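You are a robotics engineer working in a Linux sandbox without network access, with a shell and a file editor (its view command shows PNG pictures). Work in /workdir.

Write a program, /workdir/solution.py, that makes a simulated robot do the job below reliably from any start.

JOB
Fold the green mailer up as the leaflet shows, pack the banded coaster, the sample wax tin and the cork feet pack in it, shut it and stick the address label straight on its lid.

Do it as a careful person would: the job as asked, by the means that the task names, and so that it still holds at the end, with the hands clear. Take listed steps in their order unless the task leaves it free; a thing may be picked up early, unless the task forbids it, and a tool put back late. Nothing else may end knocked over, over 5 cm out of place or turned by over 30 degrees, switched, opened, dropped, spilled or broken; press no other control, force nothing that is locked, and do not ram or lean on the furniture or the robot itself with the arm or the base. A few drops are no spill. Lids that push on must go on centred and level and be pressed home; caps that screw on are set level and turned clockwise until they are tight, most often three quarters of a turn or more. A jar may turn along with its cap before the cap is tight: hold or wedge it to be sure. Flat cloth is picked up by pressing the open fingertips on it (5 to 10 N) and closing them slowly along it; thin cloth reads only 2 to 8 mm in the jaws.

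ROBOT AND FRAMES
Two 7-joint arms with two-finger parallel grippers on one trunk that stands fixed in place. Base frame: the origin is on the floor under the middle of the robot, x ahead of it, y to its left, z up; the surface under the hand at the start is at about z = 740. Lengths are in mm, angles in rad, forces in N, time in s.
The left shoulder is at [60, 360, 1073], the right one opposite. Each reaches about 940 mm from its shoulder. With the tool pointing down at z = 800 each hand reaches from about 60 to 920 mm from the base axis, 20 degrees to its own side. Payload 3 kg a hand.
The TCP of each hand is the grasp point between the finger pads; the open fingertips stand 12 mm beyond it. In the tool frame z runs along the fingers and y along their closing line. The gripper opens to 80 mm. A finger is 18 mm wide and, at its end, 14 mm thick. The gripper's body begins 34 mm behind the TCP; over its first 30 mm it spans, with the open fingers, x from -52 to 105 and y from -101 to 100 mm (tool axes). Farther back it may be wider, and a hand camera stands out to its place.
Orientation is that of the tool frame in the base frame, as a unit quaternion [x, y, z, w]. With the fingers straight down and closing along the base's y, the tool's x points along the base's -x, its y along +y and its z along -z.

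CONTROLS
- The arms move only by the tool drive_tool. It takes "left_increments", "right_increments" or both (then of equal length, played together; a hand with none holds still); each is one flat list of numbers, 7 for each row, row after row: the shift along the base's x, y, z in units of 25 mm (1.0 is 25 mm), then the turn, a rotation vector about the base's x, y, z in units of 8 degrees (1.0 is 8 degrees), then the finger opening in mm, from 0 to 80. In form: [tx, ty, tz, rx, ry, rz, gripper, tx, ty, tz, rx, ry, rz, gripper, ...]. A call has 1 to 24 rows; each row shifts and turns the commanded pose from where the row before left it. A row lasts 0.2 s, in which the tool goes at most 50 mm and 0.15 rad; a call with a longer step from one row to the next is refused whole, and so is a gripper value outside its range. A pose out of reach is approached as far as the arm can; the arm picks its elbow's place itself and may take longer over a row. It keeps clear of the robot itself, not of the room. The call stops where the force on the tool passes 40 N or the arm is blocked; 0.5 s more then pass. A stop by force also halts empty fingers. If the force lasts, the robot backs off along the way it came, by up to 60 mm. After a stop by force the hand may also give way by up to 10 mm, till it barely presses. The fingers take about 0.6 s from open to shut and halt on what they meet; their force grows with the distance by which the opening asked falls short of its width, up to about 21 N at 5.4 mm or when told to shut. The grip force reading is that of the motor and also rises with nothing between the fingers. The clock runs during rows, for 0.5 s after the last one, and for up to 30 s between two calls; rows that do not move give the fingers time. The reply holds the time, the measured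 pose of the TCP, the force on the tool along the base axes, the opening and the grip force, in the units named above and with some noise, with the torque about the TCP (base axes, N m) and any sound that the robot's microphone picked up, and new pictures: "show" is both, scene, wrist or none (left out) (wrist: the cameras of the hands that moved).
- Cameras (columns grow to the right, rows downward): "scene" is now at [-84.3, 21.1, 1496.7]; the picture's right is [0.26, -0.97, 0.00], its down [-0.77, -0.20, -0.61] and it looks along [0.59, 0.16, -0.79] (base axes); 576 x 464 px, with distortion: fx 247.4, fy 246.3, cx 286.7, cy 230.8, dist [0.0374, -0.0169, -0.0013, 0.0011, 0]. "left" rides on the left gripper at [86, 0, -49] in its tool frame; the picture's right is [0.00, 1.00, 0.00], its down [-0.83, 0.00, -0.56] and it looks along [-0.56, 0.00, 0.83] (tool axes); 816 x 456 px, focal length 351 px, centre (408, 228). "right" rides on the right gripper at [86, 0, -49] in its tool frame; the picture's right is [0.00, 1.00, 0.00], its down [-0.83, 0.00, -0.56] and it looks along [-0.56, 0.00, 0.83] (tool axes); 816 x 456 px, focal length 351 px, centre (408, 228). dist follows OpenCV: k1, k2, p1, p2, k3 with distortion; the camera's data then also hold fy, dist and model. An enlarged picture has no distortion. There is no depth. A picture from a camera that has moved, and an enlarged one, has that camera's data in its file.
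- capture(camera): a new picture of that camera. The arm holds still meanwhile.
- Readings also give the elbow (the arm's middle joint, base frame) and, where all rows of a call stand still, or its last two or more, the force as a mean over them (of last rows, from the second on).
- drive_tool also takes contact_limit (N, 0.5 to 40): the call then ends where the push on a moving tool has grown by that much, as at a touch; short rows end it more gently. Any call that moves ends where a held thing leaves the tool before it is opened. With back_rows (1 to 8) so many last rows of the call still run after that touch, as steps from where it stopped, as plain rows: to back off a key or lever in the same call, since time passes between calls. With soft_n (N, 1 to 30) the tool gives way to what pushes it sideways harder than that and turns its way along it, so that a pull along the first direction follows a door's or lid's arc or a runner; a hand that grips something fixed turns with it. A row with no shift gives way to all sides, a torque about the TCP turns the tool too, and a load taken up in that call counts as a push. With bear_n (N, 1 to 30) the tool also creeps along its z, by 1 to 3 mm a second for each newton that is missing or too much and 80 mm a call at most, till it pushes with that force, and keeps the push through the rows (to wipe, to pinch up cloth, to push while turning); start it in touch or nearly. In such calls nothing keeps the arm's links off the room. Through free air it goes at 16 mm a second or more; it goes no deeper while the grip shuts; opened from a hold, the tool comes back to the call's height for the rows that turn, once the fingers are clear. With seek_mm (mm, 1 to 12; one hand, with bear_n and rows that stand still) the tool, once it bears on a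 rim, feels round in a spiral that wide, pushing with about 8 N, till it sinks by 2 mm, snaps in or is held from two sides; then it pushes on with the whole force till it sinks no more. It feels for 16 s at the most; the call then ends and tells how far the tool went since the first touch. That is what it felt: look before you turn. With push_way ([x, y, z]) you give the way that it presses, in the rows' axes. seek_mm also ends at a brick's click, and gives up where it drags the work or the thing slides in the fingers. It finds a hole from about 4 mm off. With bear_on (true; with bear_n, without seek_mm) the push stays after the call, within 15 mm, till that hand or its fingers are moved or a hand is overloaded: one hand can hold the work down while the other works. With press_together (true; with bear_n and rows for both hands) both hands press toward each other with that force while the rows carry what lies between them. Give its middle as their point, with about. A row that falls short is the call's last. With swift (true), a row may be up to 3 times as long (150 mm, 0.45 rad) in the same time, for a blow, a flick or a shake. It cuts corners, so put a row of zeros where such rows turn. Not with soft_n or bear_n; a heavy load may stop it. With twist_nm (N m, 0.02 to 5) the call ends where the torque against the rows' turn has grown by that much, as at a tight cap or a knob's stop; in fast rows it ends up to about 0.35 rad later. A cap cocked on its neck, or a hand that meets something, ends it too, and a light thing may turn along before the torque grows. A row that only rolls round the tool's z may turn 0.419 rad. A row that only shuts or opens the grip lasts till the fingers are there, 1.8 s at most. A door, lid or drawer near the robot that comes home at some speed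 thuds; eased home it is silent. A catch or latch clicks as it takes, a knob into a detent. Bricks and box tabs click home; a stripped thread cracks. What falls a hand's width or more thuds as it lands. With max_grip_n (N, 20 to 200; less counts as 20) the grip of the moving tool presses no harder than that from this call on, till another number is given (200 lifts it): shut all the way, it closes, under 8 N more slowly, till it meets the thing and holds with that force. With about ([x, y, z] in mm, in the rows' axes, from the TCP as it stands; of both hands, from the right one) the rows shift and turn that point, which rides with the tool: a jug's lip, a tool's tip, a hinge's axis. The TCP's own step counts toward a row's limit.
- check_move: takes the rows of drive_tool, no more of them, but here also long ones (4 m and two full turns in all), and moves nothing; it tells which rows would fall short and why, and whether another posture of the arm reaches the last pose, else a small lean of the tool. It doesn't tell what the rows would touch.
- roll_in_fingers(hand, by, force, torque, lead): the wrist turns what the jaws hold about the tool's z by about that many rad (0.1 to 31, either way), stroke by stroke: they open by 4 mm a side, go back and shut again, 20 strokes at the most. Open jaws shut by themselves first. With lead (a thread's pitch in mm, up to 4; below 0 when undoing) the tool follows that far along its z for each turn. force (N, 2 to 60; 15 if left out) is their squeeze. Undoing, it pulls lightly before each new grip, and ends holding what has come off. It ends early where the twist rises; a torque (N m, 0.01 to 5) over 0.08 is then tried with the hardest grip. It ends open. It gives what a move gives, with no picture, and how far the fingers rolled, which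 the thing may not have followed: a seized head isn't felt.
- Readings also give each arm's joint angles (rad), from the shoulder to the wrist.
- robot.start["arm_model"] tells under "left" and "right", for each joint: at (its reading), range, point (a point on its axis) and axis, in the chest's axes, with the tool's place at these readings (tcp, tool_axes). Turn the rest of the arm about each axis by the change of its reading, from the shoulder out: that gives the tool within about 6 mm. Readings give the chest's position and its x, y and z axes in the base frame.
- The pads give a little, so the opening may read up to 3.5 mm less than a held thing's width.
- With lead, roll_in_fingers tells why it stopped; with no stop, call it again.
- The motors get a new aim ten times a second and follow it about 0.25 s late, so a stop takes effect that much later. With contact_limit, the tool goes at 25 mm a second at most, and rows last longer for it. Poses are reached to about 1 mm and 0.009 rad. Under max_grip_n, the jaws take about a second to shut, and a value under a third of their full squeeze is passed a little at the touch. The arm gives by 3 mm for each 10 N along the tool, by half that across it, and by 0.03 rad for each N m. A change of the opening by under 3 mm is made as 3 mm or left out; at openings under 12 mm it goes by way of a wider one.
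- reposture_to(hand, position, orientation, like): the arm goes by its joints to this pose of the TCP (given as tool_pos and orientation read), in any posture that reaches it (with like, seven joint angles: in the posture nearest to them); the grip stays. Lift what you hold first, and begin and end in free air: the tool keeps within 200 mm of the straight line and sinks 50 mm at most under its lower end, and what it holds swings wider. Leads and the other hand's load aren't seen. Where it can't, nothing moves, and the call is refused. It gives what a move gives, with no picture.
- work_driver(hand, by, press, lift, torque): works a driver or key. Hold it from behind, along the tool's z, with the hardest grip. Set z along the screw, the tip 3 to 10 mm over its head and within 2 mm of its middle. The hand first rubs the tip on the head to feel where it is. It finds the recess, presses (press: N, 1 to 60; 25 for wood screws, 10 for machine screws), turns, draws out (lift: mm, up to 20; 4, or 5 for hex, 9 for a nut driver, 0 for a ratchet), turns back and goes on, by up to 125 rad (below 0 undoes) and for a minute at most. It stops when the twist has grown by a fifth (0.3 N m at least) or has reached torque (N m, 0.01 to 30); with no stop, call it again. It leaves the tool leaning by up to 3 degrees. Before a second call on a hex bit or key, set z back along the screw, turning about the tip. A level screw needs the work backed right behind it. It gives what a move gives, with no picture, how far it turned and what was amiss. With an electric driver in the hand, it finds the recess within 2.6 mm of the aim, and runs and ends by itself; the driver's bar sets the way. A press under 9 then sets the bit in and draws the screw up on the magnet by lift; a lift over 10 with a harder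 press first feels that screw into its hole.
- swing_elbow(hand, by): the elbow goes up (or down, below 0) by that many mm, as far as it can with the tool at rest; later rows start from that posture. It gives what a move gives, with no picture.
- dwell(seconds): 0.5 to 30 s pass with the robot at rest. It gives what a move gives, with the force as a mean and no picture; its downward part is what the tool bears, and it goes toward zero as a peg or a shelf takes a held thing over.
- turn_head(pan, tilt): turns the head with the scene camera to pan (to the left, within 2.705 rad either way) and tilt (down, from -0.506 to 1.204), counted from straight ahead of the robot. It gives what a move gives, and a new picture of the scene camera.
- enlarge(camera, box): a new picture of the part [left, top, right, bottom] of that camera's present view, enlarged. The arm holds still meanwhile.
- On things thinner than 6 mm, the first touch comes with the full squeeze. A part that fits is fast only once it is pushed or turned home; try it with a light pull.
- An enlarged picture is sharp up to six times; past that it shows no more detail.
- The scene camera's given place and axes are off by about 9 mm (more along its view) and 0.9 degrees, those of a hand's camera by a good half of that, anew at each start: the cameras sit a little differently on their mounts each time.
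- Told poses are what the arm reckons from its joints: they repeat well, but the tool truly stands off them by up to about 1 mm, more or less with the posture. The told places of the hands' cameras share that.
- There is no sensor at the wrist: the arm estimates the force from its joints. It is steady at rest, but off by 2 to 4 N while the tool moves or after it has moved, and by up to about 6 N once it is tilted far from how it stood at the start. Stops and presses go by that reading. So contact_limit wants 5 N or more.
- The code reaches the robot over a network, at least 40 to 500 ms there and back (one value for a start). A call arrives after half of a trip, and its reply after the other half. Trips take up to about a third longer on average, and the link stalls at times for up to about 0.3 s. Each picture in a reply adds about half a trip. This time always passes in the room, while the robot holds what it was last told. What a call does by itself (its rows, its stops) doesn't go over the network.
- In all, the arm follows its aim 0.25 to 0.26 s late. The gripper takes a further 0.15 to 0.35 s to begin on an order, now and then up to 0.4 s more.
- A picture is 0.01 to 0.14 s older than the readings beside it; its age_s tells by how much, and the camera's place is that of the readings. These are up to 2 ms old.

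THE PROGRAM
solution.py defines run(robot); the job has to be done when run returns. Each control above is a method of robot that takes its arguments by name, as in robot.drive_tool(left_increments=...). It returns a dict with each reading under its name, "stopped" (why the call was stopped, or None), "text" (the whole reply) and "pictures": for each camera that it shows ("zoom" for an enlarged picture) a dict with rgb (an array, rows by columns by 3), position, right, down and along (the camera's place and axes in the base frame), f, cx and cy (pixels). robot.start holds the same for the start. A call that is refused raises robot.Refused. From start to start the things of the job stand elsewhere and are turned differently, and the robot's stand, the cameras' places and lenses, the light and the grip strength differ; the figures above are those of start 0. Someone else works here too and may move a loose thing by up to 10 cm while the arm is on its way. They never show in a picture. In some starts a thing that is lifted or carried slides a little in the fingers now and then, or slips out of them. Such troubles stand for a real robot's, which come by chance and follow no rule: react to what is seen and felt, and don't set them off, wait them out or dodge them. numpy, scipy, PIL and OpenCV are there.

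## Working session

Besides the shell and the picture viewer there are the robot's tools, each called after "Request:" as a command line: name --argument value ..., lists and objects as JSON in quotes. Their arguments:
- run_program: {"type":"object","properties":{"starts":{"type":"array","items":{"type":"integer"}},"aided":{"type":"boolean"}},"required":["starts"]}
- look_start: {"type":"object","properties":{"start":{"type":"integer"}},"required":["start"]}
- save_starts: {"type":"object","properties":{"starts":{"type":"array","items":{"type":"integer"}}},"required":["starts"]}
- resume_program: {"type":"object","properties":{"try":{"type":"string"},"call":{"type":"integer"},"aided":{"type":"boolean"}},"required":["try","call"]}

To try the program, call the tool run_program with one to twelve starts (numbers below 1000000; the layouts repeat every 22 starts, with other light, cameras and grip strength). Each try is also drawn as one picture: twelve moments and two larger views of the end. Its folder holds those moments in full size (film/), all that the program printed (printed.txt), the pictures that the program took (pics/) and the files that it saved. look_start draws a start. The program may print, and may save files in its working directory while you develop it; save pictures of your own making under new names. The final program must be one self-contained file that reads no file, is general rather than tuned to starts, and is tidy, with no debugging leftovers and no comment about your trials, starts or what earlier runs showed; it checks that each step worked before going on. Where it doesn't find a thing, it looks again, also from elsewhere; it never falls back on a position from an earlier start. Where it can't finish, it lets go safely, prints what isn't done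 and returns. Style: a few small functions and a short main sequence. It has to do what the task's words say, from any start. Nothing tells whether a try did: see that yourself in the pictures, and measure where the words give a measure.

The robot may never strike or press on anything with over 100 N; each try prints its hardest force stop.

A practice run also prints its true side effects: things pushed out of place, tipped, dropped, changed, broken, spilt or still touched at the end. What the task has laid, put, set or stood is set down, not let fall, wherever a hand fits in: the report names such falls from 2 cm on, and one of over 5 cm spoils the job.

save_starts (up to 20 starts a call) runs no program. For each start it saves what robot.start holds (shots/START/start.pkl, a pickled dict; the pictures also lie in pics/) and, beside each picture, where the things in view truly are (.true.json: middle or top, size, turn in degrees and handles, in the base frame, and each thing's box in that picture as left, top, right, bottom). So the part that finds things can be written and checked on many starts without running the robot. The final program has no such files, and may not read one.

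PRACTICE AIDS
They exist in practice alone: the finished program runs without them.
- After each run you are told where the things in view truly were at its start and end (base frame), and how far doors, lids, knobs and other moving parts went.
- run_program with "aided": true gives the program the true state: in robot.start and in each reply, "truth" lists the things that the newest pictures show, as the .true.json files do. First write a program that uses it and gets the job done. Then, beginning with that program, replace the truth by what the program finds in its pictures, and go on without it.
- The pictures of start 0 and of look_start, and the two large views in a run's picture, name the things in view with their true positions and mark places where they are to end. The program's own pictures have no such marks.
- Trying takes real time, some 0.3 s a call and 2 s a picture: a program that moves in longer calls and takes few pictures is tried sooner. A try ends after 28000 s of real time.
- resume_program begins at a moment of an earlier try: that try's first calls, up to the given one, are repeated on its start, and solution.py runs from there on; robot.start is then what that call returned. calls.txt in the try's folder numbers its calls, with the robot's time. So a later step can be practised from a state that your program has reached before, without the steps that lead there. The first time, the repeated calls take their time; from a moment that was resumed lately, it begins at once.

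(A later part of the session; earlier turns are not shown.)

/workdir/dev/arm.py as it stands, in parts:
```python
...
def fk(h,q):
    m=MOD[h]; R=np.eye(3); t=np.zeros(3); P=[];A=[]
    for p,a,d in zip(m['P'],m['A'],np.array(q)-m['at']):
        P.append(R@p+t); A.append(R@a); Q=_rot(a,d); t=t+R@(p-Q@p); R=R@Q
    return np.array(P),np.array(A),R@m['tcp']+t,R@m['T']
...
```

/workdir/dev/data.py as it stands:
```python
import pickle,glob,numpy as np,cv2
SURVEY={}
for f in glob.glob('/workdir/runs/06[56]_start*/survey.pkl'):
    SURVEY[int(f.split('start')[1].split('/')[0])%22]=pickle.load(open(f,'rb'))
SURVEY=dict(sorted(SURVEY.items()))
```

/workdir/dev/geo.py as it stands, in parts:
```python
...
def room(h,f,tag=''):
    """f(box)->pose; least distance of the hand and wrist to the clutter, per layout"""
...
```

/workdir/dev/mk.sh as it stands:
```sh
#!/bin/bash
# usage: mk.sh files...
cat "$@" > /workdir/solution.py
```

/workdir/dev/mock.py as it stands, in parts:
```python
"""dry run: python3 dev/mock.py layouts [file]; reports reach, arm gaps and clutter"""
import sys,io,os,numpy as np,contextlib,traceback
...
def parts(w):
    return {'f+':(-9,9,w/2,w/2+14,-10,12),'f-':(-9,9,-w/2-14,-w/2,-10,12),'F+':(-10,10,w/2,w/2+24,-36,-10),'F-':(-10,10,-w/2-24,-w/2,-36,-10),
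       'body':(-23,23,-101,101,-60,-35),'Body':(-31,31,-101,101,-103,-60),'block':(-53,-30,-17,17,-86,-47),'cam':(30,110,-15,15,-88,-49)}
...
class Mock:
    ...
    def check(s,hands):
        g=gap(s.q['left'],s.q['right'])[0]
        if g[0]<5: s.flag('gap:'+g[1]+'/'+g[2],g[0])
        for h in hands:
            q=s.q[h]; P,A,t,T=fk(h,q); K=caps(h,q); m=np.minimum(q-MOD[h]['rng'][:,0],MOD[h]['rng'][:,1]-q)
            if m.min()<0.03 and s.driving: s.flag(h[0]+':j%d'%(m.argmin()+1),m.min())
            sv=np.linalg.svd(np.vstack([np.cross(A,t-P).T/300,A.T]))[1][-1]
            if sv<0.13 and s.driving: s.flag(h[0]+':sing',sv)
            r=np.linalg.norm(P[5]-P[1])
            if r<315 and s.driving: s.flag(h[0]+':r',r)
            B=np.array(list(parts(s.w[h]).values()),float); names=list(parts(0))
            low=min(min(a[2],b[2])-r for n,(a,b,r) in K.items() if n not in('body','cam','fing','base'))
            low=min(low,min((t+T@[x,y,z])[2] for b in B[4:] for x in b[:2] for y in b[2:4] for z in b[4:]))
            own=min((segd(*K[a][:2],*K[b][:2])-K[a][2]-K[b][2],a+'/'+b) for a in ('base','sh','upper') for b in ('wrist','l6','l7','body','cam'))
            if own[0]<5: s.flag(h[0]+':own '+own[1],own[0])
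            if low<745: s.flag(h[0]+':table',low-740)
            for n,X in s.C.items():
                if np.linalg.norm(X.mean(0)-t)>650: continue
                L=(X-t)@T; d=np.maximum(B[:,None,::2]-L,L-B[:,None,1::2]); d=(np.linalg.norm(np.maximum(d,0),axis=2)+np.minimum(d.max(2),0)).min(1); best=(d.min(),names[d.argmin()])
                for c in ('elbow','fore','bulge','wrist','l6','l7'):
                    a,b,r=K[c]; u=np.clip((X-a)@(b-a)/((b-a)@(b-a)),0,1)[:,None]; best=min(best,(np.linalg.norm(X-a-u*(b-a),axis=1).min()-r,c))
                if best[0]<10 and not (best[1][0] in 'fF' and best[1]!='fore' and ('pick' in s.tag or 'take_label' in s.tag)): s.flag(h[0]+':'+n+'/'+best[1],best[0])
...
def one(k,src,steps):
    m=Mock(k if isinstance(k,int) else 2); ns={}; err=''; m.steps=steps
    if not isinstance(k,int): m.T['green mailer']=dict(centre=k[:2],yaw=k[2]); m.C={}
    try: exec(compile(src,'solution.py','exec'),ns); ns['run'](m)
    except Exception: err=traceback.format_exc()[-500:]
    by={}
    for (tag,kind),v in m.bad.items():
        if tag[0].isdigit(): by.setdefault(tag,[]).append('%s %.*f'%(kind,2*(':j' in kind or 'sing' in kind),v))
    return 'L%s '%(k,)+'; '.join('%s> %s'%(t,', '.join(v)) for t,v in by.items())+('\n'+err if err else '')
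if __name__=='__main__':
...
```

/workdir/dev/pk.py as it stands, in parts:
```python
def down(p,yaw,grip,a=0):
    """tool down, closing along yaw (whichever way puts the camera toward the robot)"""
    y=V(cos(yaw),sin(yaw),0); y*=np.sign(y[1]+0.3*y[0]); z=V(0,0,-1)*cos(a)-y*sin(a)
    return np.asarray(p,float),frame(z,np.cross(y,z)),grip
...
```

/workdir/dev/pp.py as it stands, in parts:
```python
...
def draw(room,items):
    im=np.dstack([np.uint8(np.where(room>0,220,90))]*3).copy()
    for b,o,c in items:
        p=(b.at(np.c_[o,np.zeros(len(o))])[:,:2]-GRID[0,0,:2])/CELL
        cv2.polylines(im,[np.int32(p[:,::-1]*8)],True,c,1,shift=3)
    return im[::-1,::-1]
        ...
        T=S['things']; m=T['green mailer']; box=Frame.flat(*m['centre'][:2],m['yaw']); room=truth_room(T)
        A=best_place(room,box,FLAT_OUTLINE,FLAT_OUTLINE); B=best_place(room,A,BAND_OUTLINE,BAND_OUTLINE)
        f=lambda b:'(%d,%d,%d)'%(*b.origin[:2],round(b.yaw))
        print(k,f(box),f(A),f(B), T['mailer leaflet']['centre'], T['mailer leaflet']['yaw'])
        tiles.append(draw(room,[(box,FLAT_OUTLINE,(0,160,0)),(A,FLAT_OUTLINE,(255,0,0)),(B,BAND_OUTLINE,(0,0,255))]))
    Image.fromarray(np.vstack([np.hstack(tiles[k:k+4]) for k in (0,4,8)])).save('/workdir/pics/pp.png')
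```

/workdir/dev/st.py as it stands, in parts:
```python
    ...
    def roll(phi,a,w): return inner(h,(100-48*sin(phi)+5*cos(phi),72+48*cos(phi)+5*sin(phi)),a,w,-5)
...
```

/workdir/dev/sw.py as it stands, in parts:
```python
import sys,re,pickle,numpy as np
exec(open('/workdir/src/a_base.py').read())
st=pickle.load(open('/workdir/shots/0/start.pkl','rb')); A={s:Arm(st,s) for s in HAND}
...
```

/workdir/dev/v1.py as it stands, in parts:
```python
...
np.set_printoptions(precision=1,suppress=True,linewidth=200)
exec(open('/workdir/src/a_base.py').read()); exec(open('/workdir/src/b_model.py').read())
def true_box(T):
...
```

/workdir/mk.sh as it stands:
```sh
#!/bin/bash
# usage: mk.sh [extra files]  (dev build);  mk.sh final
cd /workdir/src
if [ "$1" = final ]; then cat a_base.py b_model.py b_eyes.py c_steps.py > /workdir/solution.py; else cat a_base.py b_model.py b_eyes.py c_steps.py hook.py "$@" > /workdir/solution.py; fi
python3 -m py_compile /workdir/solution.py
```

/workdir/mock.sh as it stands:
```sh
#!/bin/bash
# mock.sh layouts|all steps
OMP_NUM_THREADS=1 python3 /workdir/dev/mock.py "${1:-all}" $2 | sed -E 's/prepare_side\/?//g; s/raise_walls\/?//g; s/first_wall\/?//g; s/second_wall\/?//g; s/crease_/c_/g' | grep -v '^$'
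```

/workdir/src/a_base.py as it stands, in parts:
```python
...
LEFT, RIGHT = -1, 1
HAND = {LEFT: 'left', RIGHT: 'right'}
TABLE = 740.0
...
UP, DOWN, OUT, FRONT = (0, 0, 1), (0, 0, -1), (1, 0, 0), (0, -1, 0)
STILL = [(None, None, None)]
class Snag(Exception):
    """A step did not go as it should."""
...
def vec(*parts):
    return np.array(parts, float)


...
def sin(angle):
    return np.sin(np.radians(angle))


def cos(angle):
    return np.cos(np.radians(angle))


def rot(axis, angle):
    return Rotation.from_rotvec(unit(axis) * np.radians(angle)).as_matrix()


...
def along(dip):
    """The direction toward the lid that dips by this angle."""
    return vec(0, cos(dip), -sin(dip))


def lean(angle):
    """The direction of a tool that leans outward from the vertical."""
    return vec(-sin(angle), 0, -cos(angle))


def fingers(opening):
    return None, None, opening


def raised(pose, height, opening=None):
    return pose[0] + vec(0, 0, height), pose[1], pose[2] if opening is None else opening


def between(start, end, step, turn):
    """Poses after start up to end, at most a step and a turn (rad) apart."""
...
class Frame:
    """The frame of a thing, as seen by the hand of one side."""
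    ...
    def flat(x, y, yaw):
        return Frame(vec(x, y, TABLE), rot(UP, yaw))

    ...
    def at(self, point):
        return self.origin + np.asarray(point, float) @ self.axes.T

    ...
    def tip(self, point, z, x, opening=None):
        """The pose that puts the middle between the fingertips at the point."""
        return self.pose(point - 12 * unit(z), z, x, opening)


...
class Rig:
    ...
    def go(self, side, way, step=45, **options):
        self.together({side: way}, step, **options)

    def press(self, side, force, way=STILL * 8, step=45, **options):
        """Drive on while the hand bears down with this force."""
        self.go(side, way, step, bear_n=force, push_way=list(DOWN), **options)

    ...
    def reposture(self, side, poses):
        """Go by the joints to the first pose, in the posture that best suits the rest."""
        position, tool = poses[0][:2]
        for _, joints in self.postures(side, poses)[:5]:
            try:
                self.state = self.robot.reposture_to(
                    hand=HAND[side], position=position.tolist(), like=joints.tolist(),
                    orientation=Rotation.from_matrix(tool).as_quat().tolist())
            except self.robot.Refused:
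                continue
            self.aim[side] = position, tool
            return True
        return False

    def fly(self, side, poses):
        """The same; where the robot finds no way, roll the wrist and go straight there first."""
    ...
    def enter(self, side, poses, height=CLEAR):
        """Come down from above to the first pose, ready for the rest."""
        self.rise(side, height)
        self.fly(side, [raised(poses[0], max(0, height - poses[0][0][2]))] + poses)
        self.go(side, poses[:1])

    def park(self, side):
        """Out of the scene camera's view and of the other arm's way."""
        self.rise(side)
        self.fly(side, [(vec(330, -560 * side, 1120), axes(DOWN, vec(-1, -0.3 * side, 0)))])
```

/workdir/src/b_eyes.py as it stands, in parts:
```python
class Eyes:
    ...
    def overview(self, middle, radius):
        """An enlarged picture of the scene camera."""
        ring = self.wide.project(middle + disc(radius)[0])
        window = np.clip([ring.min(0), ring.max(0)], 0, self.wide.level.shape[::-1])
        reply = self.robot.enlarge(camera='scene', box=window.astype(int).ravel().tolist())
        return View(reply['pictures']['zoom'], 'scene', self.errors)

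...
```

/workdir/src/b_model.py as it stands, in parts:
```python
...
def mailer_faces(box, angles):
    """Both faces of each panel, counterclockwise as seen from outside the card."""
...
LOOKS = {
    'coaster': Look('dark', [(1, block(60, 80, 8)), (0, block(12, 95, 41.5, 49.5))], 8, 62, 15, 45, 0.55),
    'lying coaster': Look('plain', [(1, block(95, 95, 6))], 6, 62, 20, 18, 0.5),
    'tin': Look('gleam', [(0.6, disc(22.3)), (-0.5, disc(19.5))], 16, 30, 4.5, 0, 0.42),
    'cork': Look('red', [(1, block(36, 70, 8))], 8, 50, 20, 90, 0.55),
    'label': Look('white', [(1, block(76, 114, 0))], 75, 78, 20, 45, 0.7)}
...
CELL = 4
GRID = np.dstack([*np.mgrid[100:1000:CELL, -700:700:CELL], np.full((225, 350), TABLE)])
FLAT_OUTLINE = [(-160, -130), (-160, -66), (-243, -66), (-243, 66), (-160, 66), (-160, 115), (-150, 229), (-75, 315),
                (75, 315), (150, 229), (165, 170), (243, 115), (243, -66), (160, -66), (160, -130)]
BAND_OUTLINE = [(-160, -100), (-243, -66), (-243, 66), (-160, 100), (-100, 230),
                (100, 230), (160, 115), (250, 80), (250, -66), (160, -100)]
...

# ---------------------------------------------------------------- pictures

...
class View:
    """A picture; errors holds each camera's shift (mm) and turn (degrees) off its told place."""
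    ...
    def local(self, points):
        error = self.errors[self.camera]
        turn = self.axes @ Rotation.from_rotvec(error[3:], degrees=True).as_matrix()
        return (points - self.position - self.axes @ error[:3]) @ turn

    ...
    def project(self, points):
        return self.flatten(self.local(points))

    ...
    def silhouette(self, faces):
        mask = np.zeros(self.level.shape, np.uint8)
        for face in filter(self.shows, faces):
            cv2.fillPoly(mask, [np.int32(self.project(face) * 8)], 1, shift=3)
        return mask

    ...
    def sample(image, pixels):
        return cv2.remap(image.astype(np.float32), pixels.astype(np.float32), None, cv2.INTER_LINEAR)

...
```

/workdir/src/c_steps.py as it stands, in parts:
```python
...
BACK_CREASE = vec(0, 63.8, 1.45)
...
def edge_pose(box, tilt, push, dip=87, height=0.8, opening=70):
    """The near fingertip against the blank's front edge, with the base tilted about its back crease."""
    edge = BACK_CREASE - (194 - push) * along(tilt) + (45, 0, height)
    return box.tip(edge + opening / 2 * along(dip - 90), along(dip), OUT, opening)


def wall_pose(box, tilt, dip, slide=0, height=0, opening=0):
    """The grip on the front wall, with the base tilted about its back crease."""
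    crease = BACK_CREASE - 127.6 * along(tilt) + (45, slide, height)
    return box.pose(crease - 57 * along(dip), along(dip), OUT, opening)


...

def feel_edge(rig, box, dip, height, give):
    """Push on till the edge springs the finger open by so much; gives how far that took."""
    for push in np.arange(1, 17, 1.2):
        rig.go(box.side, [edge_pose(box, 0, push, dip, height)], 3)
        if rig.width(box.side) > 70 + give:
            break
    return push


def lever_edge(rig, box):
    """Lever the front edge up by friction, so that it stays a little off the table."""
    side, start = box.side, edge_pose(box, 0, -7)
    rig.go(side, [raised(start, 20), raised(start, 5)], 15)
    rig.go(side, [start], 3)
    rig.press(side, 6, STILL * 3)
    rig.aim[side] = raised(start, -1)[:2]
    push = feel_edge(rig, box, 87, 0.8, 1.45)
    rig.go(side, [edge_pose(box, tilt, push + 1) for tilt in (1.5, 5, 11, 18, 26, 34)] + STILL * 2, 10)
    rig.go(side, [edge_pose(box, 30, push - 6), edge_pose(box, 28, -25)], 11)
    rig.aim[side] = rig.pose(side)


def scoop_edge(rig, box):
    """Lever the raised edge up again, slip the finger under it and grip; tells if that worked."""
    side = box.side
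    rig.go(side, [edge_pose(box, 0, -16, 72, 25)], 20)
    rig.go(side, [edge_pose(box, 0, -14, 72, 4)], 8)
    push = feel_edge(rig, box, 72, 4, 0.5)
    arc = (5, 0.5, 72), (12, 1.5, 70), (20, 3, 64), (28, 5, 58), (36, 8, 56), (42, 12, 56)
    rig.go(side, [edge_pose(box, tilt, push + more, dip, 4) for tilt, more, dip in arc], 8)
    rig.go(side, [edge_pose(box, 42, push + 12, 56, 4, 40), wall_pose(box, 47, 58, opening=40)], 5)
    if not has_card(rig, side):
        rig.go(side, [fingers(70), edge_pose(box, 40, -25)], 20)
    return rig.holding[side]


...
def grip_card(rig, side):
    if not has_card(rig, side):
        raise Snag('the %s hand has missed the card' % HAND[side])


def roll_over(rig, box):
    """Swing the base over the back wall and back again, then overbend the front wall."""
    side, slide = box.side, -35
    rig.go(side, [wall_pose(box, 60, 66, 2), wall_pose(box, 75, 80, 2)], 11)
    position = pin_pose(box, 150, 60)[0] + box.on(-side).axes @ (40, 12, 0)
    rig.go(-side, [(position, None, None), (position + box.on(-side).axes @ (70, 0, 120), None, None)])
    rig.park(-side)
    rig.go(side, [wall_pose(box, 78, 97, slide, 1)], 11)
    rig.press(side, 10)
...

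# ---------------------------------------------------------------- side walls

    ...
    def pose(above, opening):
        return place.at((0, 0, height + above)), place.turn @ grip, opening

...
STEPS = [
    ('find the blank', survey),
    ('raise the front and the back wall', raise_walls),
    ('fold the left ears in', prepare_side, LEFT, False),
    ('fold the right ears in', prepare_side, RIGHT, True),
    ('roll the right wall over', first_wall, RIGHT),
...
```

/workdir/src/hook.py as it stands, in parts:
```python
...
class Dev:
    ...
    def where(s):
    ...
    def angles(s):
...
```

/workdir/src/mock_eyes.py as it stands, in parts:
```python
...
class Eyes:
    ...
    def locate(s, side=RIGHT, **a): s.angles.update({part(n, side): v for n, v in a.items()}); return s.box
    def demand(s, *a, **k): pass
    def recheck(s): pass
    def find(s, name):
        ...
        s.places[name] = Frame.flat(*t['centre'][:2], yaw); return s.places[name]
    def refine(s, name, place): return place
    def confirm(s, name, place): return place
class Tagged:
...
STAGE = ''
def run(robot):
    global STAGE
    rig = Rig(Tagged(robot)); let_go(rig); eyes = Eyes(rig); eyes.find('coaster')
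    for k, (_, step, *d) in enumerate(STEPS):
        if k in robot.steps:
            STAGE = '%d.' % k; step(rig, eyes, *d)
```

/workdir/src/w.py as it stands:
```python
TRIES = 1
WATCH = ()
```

View /workdir/pics/pp.png

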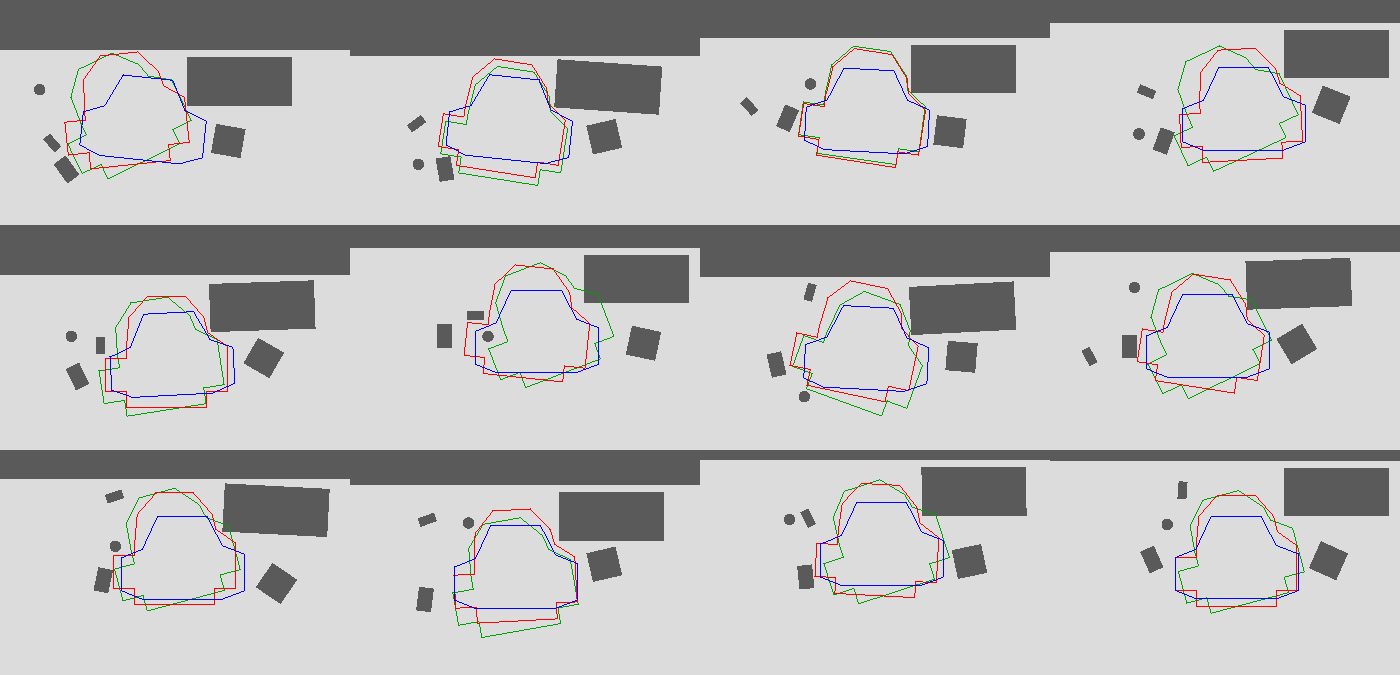

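```bash
cd /workdir; python3 - <<'E'
s=open('src/b_model.py').read()
a=s.index('FLAT_OUTLINE = '); b=s.index('# ---------------------------------------------------------------- pictures')
s=s[:a]+'''

def best_place(room, box, angles, spare):
    """A place square to the robot and handy for both arms, with room on the way and at the spare points."""
    def gap(points, share):
        x, y, yaw = (start + share * (options - start)).T
        rows = (x + points[:, :1] * cos(yaw) - points[:, 1:2] * sin(yaw) - GRID[0, 0, 0]) / CELL
        columns = (y + points[:, :1] * sin(yaw) + points[:, 1:2] * cos(yaw) - GRID[0, 0, 1]) / CELL
        return View.sample(room, np.dstack([columns, rows])).min(0)

    faces = mailer_faces(Frame(np.zeros(3), np.eye(3)), angles)[::2]
    card = np.vstack([np.linspace(face, np.roll(face, 1, 0), 4, False).reshape(-1, 3) for face in faces])
    card, start = card[card[:, 2] < 90], np.r_[box.origin[:2], box.yaw]
    options = np.mgrid[-10:131:10, -140:141:10, -102:-65:3].reshape(3, -1).T + start * (1, 1, 0)
    cost = (np.maximum(0, 40 - gap(card, 1)) / 22) ** 2 + (np.maximum(0, 15 - gap(vec(*spare), 1)) / 10) ** 2
    cost += sum((np.maximum(0, 12 - gap(card, share)) / 2.5) ** 2 for share in (0.25, 0.5, 0.75, 1))
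    cost += ((options[:, 2] + 90) / 7) ** 2 + (np.linalg.norm((options - start)[:, :2], axis=1) / 150) ** 2
    for shoulder in ((60, 360), (60, -360)):
        reach = np.linalg.norm(options[:, :2] - shoulder, axis=1)
        cost += (np.maximum(0, 520 - reach) / 25) ** 2 + (np.maximum(0, reach - 620) / 30) ** 2
    return Frame.flat(*options[cost.argmin()])


'''+s[b:]
open('src/b_model.py','w').write(s)
s=open('dev/pp.py').read()
s=s.replace("A=best_place(room,box,FLAT_OUTLINE,FLAT_OUTLINE); B=best_place(room,A,BAND_OUTLINE,BAND_OUTLINE)","aA={('front',0):60}; aB={('front',0):70,('back',0):62}; A=best_place(room,box,aA,[(243,90),(243,115),(205,140),(165,170)]); B=best_place(room,A,aB,[(-265,0),(265,0),(250,80),(200,100)])")
s=s.replace("(box,FLAT_OUTLINE,(0,160,0)),(A,FLAT_OUTLINE,(255,0,0)),(B,BAND_OUTLINE,(0,0,255))","(box,{},(0,160,0)),(A,aA,(255,0,0)),(B,aB,(0,0,255))")
s=s.replace("""        p=(b.at(np.c_[o,np.zeros(len(o))])[:,:2]-GRID[0,0,:2])/CELL
        cv2.polylines(im,[np.int32(p[:,::-1]*8)],True,c,1,shift=3)""","""        m=np.zeros(room.shape,np.uint8)
        for f in mailer_faces(b,o):
            p=(f[:,:2]-GRID[0,0,:2])/CELL; cv2.fillPoly(m,[np.int32(p[:,::-1]*8)],1,shift=3)
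        im[m>cv2.erode(m,np.ones((3,3)))]=c""").replace(", T['mailer leaflet']['centre'], T['mailer leaflet']['yaw']","")
open('dev/pp.py','w').write(s)
E
time python3 dev/pp.py
```

```text
0 (469,180,-64) (459,180,-96) (479,120,-96)
1 (410,85,-99) (440,65,-96) (460,55,-93)
2 (491,54,-98) (481,44,-93) (491,34,-90)
3 (497,-46,-65) (487,-86,-81) (497,-76,-90)
4 (387,52,-81) (407,22,-87) (427,2,-90)
5 (527,-107,-69) (517,-77,-75) (507,-97,-78)
6 (411,77,-110) (421,47,-93) (441,17,-90)
7 (489,59,-64) (499,79,-87) (499,69,-90)
8 (521,-11,-75) (511,-21,-87) (501,-41,-90)
9 (404,36,-80) (444,26,-87) (454,16,-90)
10 (556,-48,-72) (556,-18,-90) (546,-28,-90)
11 (512,-67,-75) (512,-47,-90) (512,-47,-90)
real	0m7.620s
user	0m6.471s
sys	0m1.842s
```

View /workdir/pics/pp.png

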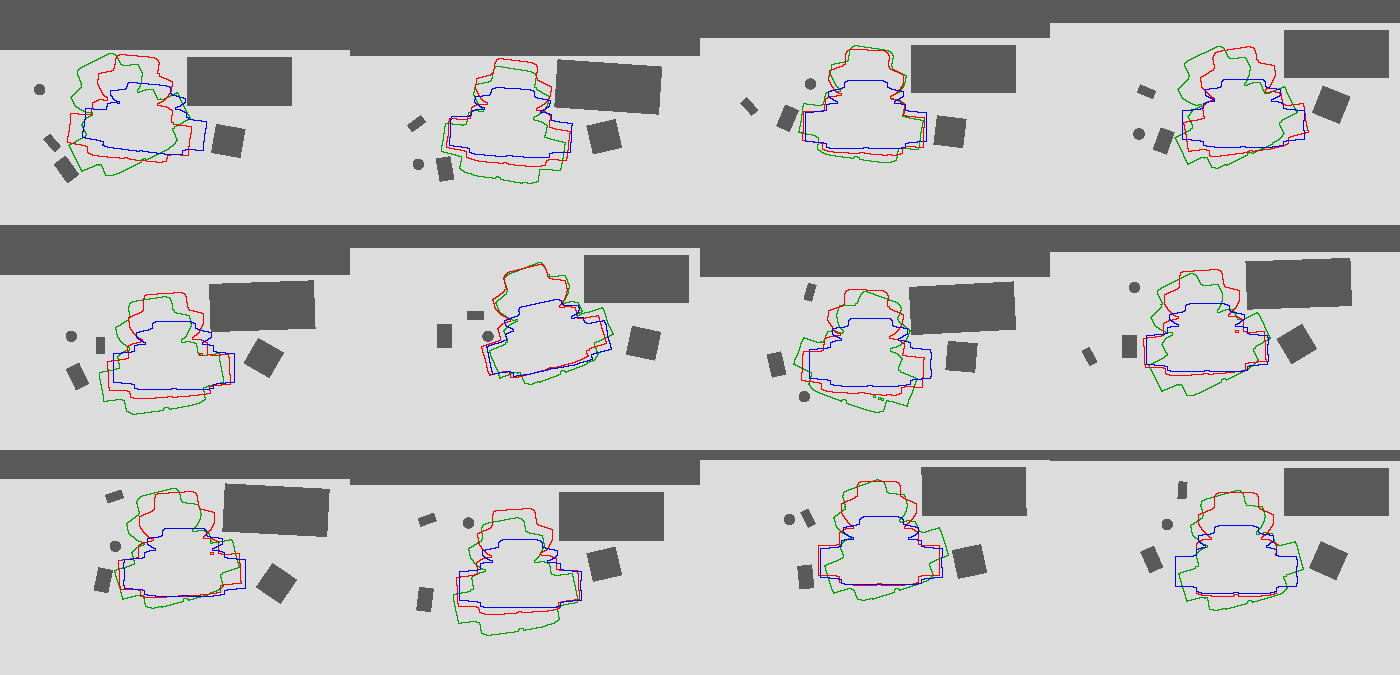

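```bash
cd /workdir; python3 - <<'E'
s=open('src/b_model.py').read()
s=s.replace("    options = np.mgrid[-10:131:10, -140:141:10, -102:-65:3].reshape(3, -1).T + start * (1, 1, 0)\n","    options = np.mgrid[-30:121:10, -140:141:10, -102:-65:3].reshape(3, -1).T + start * (1, 1, 0)\n")
open('src/b_model.py','w').write(s)

s=open('src/b_eyes.py').read()
s=s.replace("""    def confirm(""","""    def chart(self, names):
        \"\"\"Map how far each spot of the table is from these loose things and from all that is not table.\"\"\"
        view = self.overview(self.box.at((0, 70, 0)), 520)
        free = np.uint8(view.sample(view.wood | view.green, view.project(GRID)) > 0.5)
        free = cv2.morphologyEx(free, cv2.MORPH_CLOSE, np.ones((4, 4))) | np.uint8(
            view.sample(view.silhouette(mailer_faces(self.box, self.angles)), view.project(GRID)) > 0)
        free[GRID[..., 0] < self.box.origin[0] - 110] = 1
        for name in names:
            spots = self.find(name).local(GRID)
            free[(abs(spots[..., :2]) < abs(LOOKS[name].layers[0][1][0][:, :2]).max(0)).all(2)] = 0
        self.room = CELL * (cv2.distanceTransform(free, cv2.DIST_L2, 5) - cv2.distanceTransform(1 - free, cv2.DIST_L2, 5))

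    def confirm(""")
open('src/b_eyes.py','w').write(s)

s=open('src/c_steps.py').read()
a=s.index('def wall_pose'); b=s.index('def feel_edge')
s=s[:a]+'''def wall_pose(box, tilt, dip, slide=0, height=0, opening=0, reach=50):
    """The grip on the front wall, with the base tilted about its back crease."""
    crease = BACK_CREASE - 127.6 * along(tilt) + (45, slide, height)
    return box.pose(crease - reach * along(dip), along(dip), OUT, opening)


def wall_pin_pose(box, height=0):
    """The left hand's shut fingers on the back wall, leaning out of the way."""
    return box.tip((0, 105, 9 + height), rot(UP, 45) @ along(120), (1, -1, 0), 0)


def lid_pin_pose(box, height=0):
    return box.tip((-60, 175, 5 + height), lean(-12), (0, 1, 0), 0)


def pin(rig, pose):
    rig.go(LEFT, [raised(pose, 12), pose], 10)
    rig.press(LEFT, 27, STILL * 4, bear_on=True)


def unpin(rig):
    position, tool = rig.aim[LEFT] = rig.pose(LEFT)
    rig.go(LEFT, [(position + (0, 0, 15), None, None), (position - 130 * tool[:, 2] + (0, 90, 30), None, None)])


'''+s[b:]
s=s.replace("wall_pose(box, 47, 58, opening=40)], 5)","wall_pose(box, 47, 58, opening=40, reach=57)], 5)")
a=s.index('def roll_over'); b=s.index('# ---------------------------------------------------------------- side walls')
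s=s[:a]+'''def shift_mailer(rig, eyes, spare, side, grip):
    """Slide the held mailer to a better place; grip gives the hand's pose for a place of the mailer."""
    start, goal = eyes.box, best_place(eyes.room, eyes.box, eyes.angles, spare)
    way = between((start.origin, start.turn), (goal.origin, goal.turn), 20, 0.05)
    rig.go(side, [grip(Frame(*place)) for place in way] + STILL, 25)
    eyes.box = goal
    return goal


def lift_front(rig, box):
    """Get a deep grip on the front wall while the left hand pins the blank down."""
    pin(rig, wall_pin_pose(box))
    for _ in range(5):
        lever_edge(rig, box)
        if scoop_edge(rig, box):
            break
    else:
        raise Snag('the front edge would not lift')
    rig.go(RIGHT, [wall_pose(box, tilt, 60, reach=57) for tilt in (30, 15, 2)], 11)
    rig.go(RIGHT, [fingers(16), wall_pose(box, 0, 60, opening=16)], 5)
    grip_card(rig, RIGHT)
    unpin(rig)


def roll_over(rig, box):
    """Swing the base over the pinned back wall and back again."""
    rig.enter(LEFT, [lid_pin_pose(box, 12)], TABLE + 200)
    pin(rig, lid_pin_pose(box))
    rig.go(RIGHT, [wall_pose(box, *point) for point in ((15, 60), (30, 60), (45, 60), (60, 64), (75, 72), (90, 80))], 11)
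    rig.press(RIGHT, 12, [wall_pose(box, 102, 84), wall_pose(box, 104, 112)], 8, bear_on=True)
    unpin(rig)
    rig.press(RIGHT, 10, [wall_pose(box, 114, 114), wall_pose(box, 126, 115)], 6)
    for _ in range(3):
        position, tool = rig.aim[RIGHT] = rig.pose(RIGHT)
        crease = box.local(position + 50 * tool[:, 2])
        tilt = 180 - np.degrees(np.arcsin(min(1, (crease[2] - 1) / 127.6)))
        slide = crease[1] - 63.8 + 127.6 * cos(tilt)
        if tilt > 134:
            break
        rig.press(RIGHT, 10, [wall_pose(box, 137, 115, slide)] + STILL * 3, 6)
    rig.press(RIGHT, 10, STILL * 20)
    rig.aim[RIGHT] = rig.pose(RIGHT)
    back = ((122, 112, slide, 3), (105, 100, slide, 6), (90, 85, slide / 2, 8), (75, 78, 0, 6),
            (55, 80, 0, 4), (35, 85, 0, 4), (15, 90, 0, 6), (0, 90, 0, 10))
    rig.go(RIGHT, [wall_pose(box, *point) for point in back], 11)
    rig.press(RIGHT, 6)


def overbend_front(rig, box):
    rig.press(RIGHT, 6, [wall_pose(box, 0, 121, 0, 3)] + STILL * 18, 8)
    rig.go(RIGHT, [wall_pose(box, 0, 100, 0, 5), wall_pose(box, 0, 72, 0, 5)], 15)
    rig.aim[RIGHT] = rig.pose(RIGHT)


def raise_walls(rig, eyes):
    eyes.chart(('coaster', 'tin', 'cork'))
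    box = eyes.box
    rig.enter(LEFT, [wall_pin_pose(box, 12)])
    rig.enter(RIGHT, [edge_pose(box, 0, -7, height=20), wall_pose(box, 47, 58), wall_pose(box, 0, 60)])
    eyes.recheck()
    lift_front(rig, box)
    eyes.angles['front', 0] = 60
    box = shift_mailer(rig, eyes, [(243, 90), (243, 115), (205, 140), (165, 170)], RIGHT,
                       lambda place: wall_pose(place, 0, 60))
    roll_over(rig, box)
    rig.park(LEFT)
    overbend_front(rig, box)
    eyes.angles.update({('front', 0): 72, ('back', 0): 62})
    box = shift_mailer(rig, eyes, [(-265, 0), (265, 0), (250, 80), (200, 100)], RIGHT,
                       lambda place: wall_pose(place, 0, 72, 0, 1))
    rig.go(RIGHT, [fingers(56)] + STILL + [wall_pose(box, 0, 72, opening=56, reach=150)], 15)
    rig.park(RIGHT)
    eyes.locate(front=62, back=62)
    eyes.demand(front=45, back=45)


'''+s[b:]
s=s.replace("    side, start = box.side, edge_pose(box, 0, -7)","    side, start = RIGHT, edge_pose(box, 0, -7)")
open('src/c_steps.py','w').write(s)

s=open('src/mock_eyes.py').read()
s=s.replace("    def refine(","""    def chart(s, names):
        T = s.T; free = np.ones(GRID.shape[:2], np.uint8)
        for n in ['mailer leaflet', 'label feeder', 'coaster stand'] + [dict(tin='sample wax tin', cork='cork feet pack')[x] for x in names if x != 'coaster']:
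            t = T[n]; L = Frame.flat(*t['centre'][:2], t['yaw']).local(GRID); a, b = t['size'][:2]
            if s.rig.robot.C: free[(np.hypot(L[..., 0], L[..., 1]) < 23) if 'tin' in n else (abs(L[..., 0]) < a / 2) & (abs(L[..., 1]) < b / 2)] = 0
        free[GRID[..., 0] > T['mailer leaflet']['centre'][0] + 125] = 0
        s.room = CELL * (cv2.distanceTransform(free, cv2.DIST_L2, 5) - cv2.distanceTransform(1 - free, cv2.DIST_L2, 5))
    def refine(""")
s=s.replace("            STAGE = '%d.' % k; step(rig, eyes, *d)","            STAGE = '%d.' % k; b = eyes.box; step(rig, eyes, *d)\n            if b is not eyes.box: robot.notes.append('%d(%d,%d,%d)' % (k, *eyes.box.origin[:2], round(eyes.box.yaw)))")
open('src/mock_eyes.py','w').write(s)
s=open('dev/mock.py').read()
s=s.replace("m.steps=steps","m.steps=steps; m.notes=[]").replace("return 'L%s '%(k,)+","return 'L%s %s '%(k,' '.join(m.notes))+").replace("if r<315","if r<300")
open('dev/mock.py','w').write(s)
E
time ./mock.sh all 1 | cut -c1-900
```

```text
L0 1(479,120,-96) 1.roll_over:15> r:sing 0.03, r:MISS -3; 1.roll_over:16> r:MISS -9; 1.roll_over:20> r:MISS -228, r:sing 0.07; 1.roll_over:21> r:MISS -228; 1.:11> gap:body/l7 -16; 1.overbend_front:1> r:MISS -353, r:sing 0.08; 1.overbend_front:2> r:MISS -580, r:sing 0.08; 1.shift_mailer:4> r:MISS -801, r:sing 0.08, gap:base/wrist -106; 1.:16> r:MISS -1045, gap:base/wrist -61, r:sing 0.08; 1.:17> r:MISS -1027, gap:base/wrist -58, r:sing 0.08, r:swing -361, r:sink -163, r:leaf/l7 -39, r:leaf/Body -20
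L1 1(460,55,-93) 
L2 1(501,34,-90) 
L3 1(497,-76,-90) 
L4 1(427,2,-90) 
L5 1(467,-67,-84) 1.:16> r:r 292; 1.:17> r:r 296
L6 1(441,17,-90) 
L7 1(499,69,-90) 1.roll_over:7> r:sing 0.01; 1.roll_over:15> r:MISS -14, r:sing 0.02; 1.roll_over:16> r:MISS -14; 1.roll_over:20> r:MISS -8, r:sing 0.02; 1.:17> r:sink -247
L8 1(501,-41,-90) 
L9 1(454,16,-90) 
L10 1(546,-28,-90) 1.roll_over:7> r:sing 0.03, r:MISS -2; 1.roll_over:15> r:MISS -20, r:sing 0.01; 1.roll_over:16> r:MISS -20; 1.roll_over:20> r:MISS -14, r:sing 0.01
L11 1(512,-47,-90) 
real	0m28.165s
user	0m50.120s
sys	0m2.269s
```

```bash
cd /workdir; grep -ohE "(FW|BW|ROW|LOW|L|TF|[LR][FB]E)=-[0-9]+" runs/*/log.txt runs/*/printed.txt 2>/dev/null | sort | uniq -c | awk '{split($2,a,"="); if (a[2]<=-15) printf "%s(%s) ", $2, $1}'; echo; grep -h "roll_over" runs/11[0-2]*/log.txt runs/10[5-9]*/log.txt | grep '^#' | cut -f1 | head -20 | cut -c1-170
```

```text
FW=-15(1) FW=-16(4) FW=-17(1) FW=-18(2) FW=-22(2) FW=-26(1) FW=-27(2) FW=-28(5) FW=-29(1) FW=-30(1) FW=-38(1) LFE=-21(2) 
```

```bash
cd /workdir; python3 - <<'E'
s=open('src/b_model.py').read()
a=s.index('def best_place'); b=s.index('# ---------------------------------------------------------------- pictures')
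s=s[:a]+'''def best_place(room, box, angles, nearest, spare, reaches):
    """A place square to the robot, with room for the card on the way there and at the spare points.

    Each of the reaches tells how near to a shoulder, and how far from it, a point (0, v) should be.
    """
    def spots(points, share=1):
        x, y, yaw = (start + share * (options - start)).T
        u, v = points[:, :1], points[:, 1:2]
        return np.dstack([x + u * cos(yaw) - v * sin(yaw), y + u * sin(yaw) + v * cos(yaw)])

    def lack(gap, points, share=1):
        return np.maximum(0, gap - View.sample(room, (spots(points, share) - GRID[0, 0, :2])[..., ::-1] / CELL).min(0))

    faces = mailer_faces(Frame(np.zeros(3), np.eye(3)), angles)[::2]
    card = np.vstack([np.linspace(face, np.roll(face, 1, 0), 4, False).reshape(-1, 3) for face in faces])
    card, start = card[card[:, 2] < 90], np.r_[box.origin[:2], box.yaw]
    options = np.mgrid[0:201:10, -140:141:10, -102:-65:3].reshape(3, -1).T + (nearest, start[1], 0)
    cost = (lack(40, card) / 22) ** 2 + (lack(15, vec(*spare)) / 10) ** 2
    cost += sum((lack(12, card, share) / 2.5) ** 2 for share in (0.25, 0.5, 0.75, 1))
    cost += ((options[:, 2] + 90) / 7) ** 2 + (np.linalg.norm((options - start)[:, :2], axis=1) / 150) ** 2
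    for side, v, least, most in reaches:
        reach = np.linalg.norm(spots(vec((0, v)))[0] - (60, -360 * side), axis=1)
        cost += (np.maximum(0, least - reach) / 22) ** 2 + (np.maximum(0, reach - most) / 12) ** 2
    return Frame.flat(*options[cost.argmin()])


'''+s[b:]
open('src/b_model.py','w').write(s)
s=open('src/c_steps.py').read()
a=s.index('def shift_mailer'); b=s.index('def lift_front')
s=s[:a]+'''def shift_mailer(rig, eyes, side, grip, *needs):
    """Slide the held mailer to the place that best meets the needs; grip gives the hand's pose at a place."""
    start, goal = eyes.box, best_place(eyes.room, eyes.box, eyes.angles, *needs)
    way = between((start.origin, start.turn), (goal.origin, goal.turn), 20, 0.05)
    rig.go(side, [grip(Frame(*place)) for place in way] + STILL, 25)
    eyes.box = goal
    return goal


'''+s[b:]
s=s.replace('''    box = shift_mailer(rig, eyes, [(243, 90), (243, 115), (205, 140), (165, 170)], RIGHT,
                       lambda place: wall_pose(place, 0, 60))
    roll_over(rig, box)
    rig.park(LEFT)
    overbend_front(rig, box)
    eyes.angles.update({('front', 0): 72, ('back', 0): 62})
    box = shift_mailer(rig, eyes, [(-265, 0), (265, 0), (250, 80), (200, 100)], RIGHT,
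                       lambda place: wall_pose(place, 0, 72, 0, 1))
    rig.go(RIGHT, [fingers(56)] + STILL + [wall_pose(box, 0, 72, opening=56, reach=150)], 15)
''','''    edge = box.origin[0] - 130
    box = shift_mailer(rig, eyes, RIGHT, lambda place: wall_pose(place, 0, 60), edge + 30,
                       [(243, 90), (243, 115), (205, 140), (165, 170)], [(RIGHT, -194, 450, 900), (RIGHT, 245, 0, 770)])
    roll_over(rig, box)
    rig.park(LEFT)
    eyes.angles.update({('front', 0): 90, ('back', 0): 62})
    box = shift_mailer(rig, eyes, RIGHT, lambda place: wall_pose(place, 0, 90, 0, 6), edge + 90,
                       [(-265, 0), (265, 0), (250, 80), (200, 100)], [(side, 0, 520, 630) for side in HAND])
    overbend_front(rig, box)
''')
s=s.replace('''    rig.go(RIGHT, [wall_pose(box, *point) for point in back], 11)
    rig.press(RIGHT, 6)


def overbend_front(rig, box):
    rig.press(RIGHT, 6, [wall_pose(box, 0, 121, 0, 3)] + STILL * 18, 8)
    rig.go(RIGHT, [wall_pose(box, 0, 100, 0, 5), wall_pose(box, 0, 72, 0, 5)], 15)
    rig.aim[RIGHT] = rig.pose(RIGHT)
''','''    rig.go(RIGHT, [wall_pose(box, *point) for point in back], 11)


def overbend_front(rig, box):
    rig.press(RIGHT, 6)
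    rig.press(RIGHT, 6, [wall_pose(box, 0, 121, 0, 6)] + STILL * 18, 8)
    rig.go(RIGHT, [wall_pose(box, 0, 100, 0, 8), wall_pose(box, 0, 72, 0, 8), fingers(56)] + STILL, 15)
    rig.aim[RIGHT] = rig.pose(RIGHT)
    rig.go(RIGHT, [wall_pose(box, 0, 72, opening=56, reach=150)], 15)
''').replace("(15, 90, 0, 6), (0, 90, 0, 10))","(15, 90, 0, 5), (0, 90, 0, 6))")
s=s.replace("wall_pose(box, 104, 112)]","wall_pose(box, 104, 108)]").replace("[wall_pose(box, 114, 114), wall_pose(box, 126, 115)]","[wall_pose(box, 114, 109), wall_pose(box, 126, 110)]").replace("wall_pose(box, 137, 115, slide)","wall_pose(box, 137, 111, slide)").replace("((122, 112, slide, 3)","((122, 108, slide, 3)")
s=s.replace("""    rig.enter(RIGHT, [edge_pose(box, 0, -7, height=20), wall_pose(box, 47, 58), wall_pose(box, 0, 60)])""","""    rig.enter(RIGHT, [edge_pose(box, 0, -7, height=20), wall_pose(box, 0, 60), wall_pose(box, 90, 90)])""")
open('src/c_steps.py','w').write(s)
s=open('src/mock_eyes.py').read()
s=s.replace("def run(robot):","""_bp = best_place
def best_place(*a):
    b = _bp(*a); NOTES.append('(%d,%d,%d)' % (*b.origin[:2], round(b.yaw))); return b
def run(robot):
    global NOTES
    NOTES = robot.notes""").replace("; b = eyes.box; step(rig, eyes, *d)\n            if b is not eyes.box: robot.notes.append('%d(%d,%d,%d)' % (k, *eyes.box.origin[:2], round(eyes.box.yaw)))","; step(rig, eyes, *d)")
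open('src/mock_eyes.py','w').write(s)
s=open('src/a_base.py').read()
s=s.replace("""                continue
            self.aim[side] = position, tool
            return True
""","""                continue
            self.aim[side] = self.pose(side) if self.state['stopped'] else (position, tool)
            if self.state['stopped']:
                raise Snag('a move was stopped: %s' % self.state['stopped'])
            return True
""")
open('src/a_base.py','w').write(s)
E
time ./mock.sh all 1,2,3,4,5 | cut -c1-900
```

```text
L0 (419,160,-96) (479,110,-93) 3.hold_front:2> l:r 295; 3.c_ears:16> r:leaf/body -9; 3.c_ears:17> r:leaf/Body -8, r:leaf/body 8; 3.free_front:2> l:r 296; 3.:15> l:r 299
L1 (430,85,-96) (460,55,-93) 3.c_ears:16> r:leaf/body -0; 3.c_ears:17> r:leaf/Body 8
L2 (441,44,-90) (501,34,-90) 3.c_ears:16> r:leaf/Body 10
L3 (537,-46,-93) (567,-16,-90) 
L4 (377,72,-90) (427,2,-90) 
L5 (427,-37,-99) (487,-77,-81) 1.overbend_front:5> r:r 296
L6 (431,77,-90) (441,17,-90) 3.c_ears:16> r:leaf/body -6; 3.c_ears:17> r:leaf/Body 3
L7 (399,69,-90) (489,69,-90) 
L8 (501,-11,-93) (501,-41,-90) 
L9 (404,66,-90) (454,26,-90) 
L10 (506,-18,-93) (516,-38,-90) 
L11 (522,-27,-96) (522,-37,-90) 
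real	1m28.342s
user	2m47.677s
sys	0m3.528s
```

```bash
cd /workdir; cat > dev/env.py <<'E'
"""envelope of the hands about the mailer"""
import sys; sys.path.insert(0,'/workdir/dev')
import mock; from mock import *
PTS=[]
def check(s,hands):
    for h in hands:
        P,A,t,T=fk(h,s.q[h])
        for b in parts(s.w[h]).values():
            for x in b[:2]:
                for y in np.linspace(*b[2:4],5):
                    for z in b[4:]: p=t+T@[x,y,z]; PTS.append((s.tag,h,30-p[1],p[0]-490,p[2]-740))
Mock.check=check
src=''.join(open('/workdir/src/'+f).read() for f in ('a_base.py','b_model.py','b_eyes.py','c_steps.py','mock_eyes.py'))
print(one((490,30,-90),src,eval(sys.argv[1])))
X=np.array([p[2:] for p in PTS]); tag=np.array([p[0]+p[1][0] for p in PTS])
ve=X[:,1]-X[:,2]*96.5/265
for u in range(100,360,30):
    m=(X[:,0]>=u)&(X[:,0]<u+30)&(X[:,2]<265)
    if m.any(): i=np.where(m)[0][ve[m].argmax()]; print('leaf u',u,'v',round(ve[i]),'z',round(X[i,2]),tag[i])
for sg,hgt in ((1,85),(-1,105)):
  for v in range(-160,200,40):
    m=(X[:,1]>=v)&(X[:,1]<v+40)&(X[:,2]<hgt)
    if m.any(): i=np.where(m)[0][(sg*X[m,0]).argmax()]; print('side',sg,'v',v,'u',round(X[i,0]),'z',round(X[i,2]),tag[i])
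E
python3 dev/env.py 2,3,4,5
```

```text
L(490, 30, -90)  
leaf u 100 v 126 z 189 3.prepare_side/crease_ears:17r
leaf u 130 v 132 z 186 3.prepare_side/crease_ears:17r
leaf u 160 v 130 z 193 3.prepare_side/crease_ears:16r
leaf u 190 v 49 z 114 4.first_wall/stand_walls:5r
leaf u 220 v 60 z 174 3.prepare_side/crease_ears:17r
leaf u 250 v 58 z 181 3.prepare_side/crease_ears:16r
leaf u 280 v -23 z 111 4.first_wall:8r
leaf u 310 v -20 z 105 4.first_wall:9r
leaf u 340 v -20 z 104 4.first_wall:8r
side 1 v -160 u 87 z 74 2.prepare_side/hold_front:3r
side 1 v -120 u 211 z 59 5.second_wall/tip_up:1r
side 1 v -80 u 211 z 60 5.second_wall/tip_up:1r
side 1 v -40 u 250 z 70 4.first_wall:8r
side 1 v 0 u 250 z 70 4.first_wall:8r
side 1 v 40 u 139 z 84 4.first_wall/stand_walls:5r
side -1 v -160 u -106 z 97 4.first_wall/stand_walls:11l
side -1 v -120 u -221 z 103 3.prepare_side/tip_up:1l
side -1 v -80 u -221 z 104 3.prepare_side/tip_up:1l
side -1 v -40 u -217 z 102 5.second_wall/roll_wall:2l
side -1 v 0 u -217 z 102 5.second_wall/roll_wall:2l
side -1 v 40 u -125 z 85 5.second_wall/lock_wall:3l
side -1 v 80 u 83 z 102 4.first_wall/stand_walls:5r
```

```bash
cd /workdir; sed -i 's/\[(-265, 0), (265, 0), (250, 80), (200, 100)\]/[(255, 0), (270, 65), (230, 100), (190, 135)]/' src/c_steps.py; cat > src/t.py <<'E'
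del STEPS[2:]
WATCH = ('roll_over', 'pin', 'has_card', 'shift_mailer', 'overbend_front')
ZOOM = ()
_chart = Eyes.chart
def chart(e, names):
    _chart(e, names); Image.fromarray(np.uint8(np.clip(128 + 2 * e.room, 0, 255) * (e.room > 0))[::-1, ::-1]).save('room.png')
Eyes.chart = chart
E
./mk.sh w.py t.py; ./mock.sh 0,1,2,6 1,3 | cut -c1-600
```

```text
L0 (419,160,-96) (469,120,-99) 3.hold_front:2> l:r 282; 3.hold_front:3> l:r 298; 3.c_ears:16> r:leaf/body 2; 3.c_ears:17> r:leaf/body 2; 3.free_front:2> l:r 284; 3.:15> l:r 285
L1 (430,85,-96) (440,35,-96) 
L2 (441,44,-90) (471,34,-90) 
L6 (431,77,-90) (421,7,-93) 3.:8> r:r 300
```

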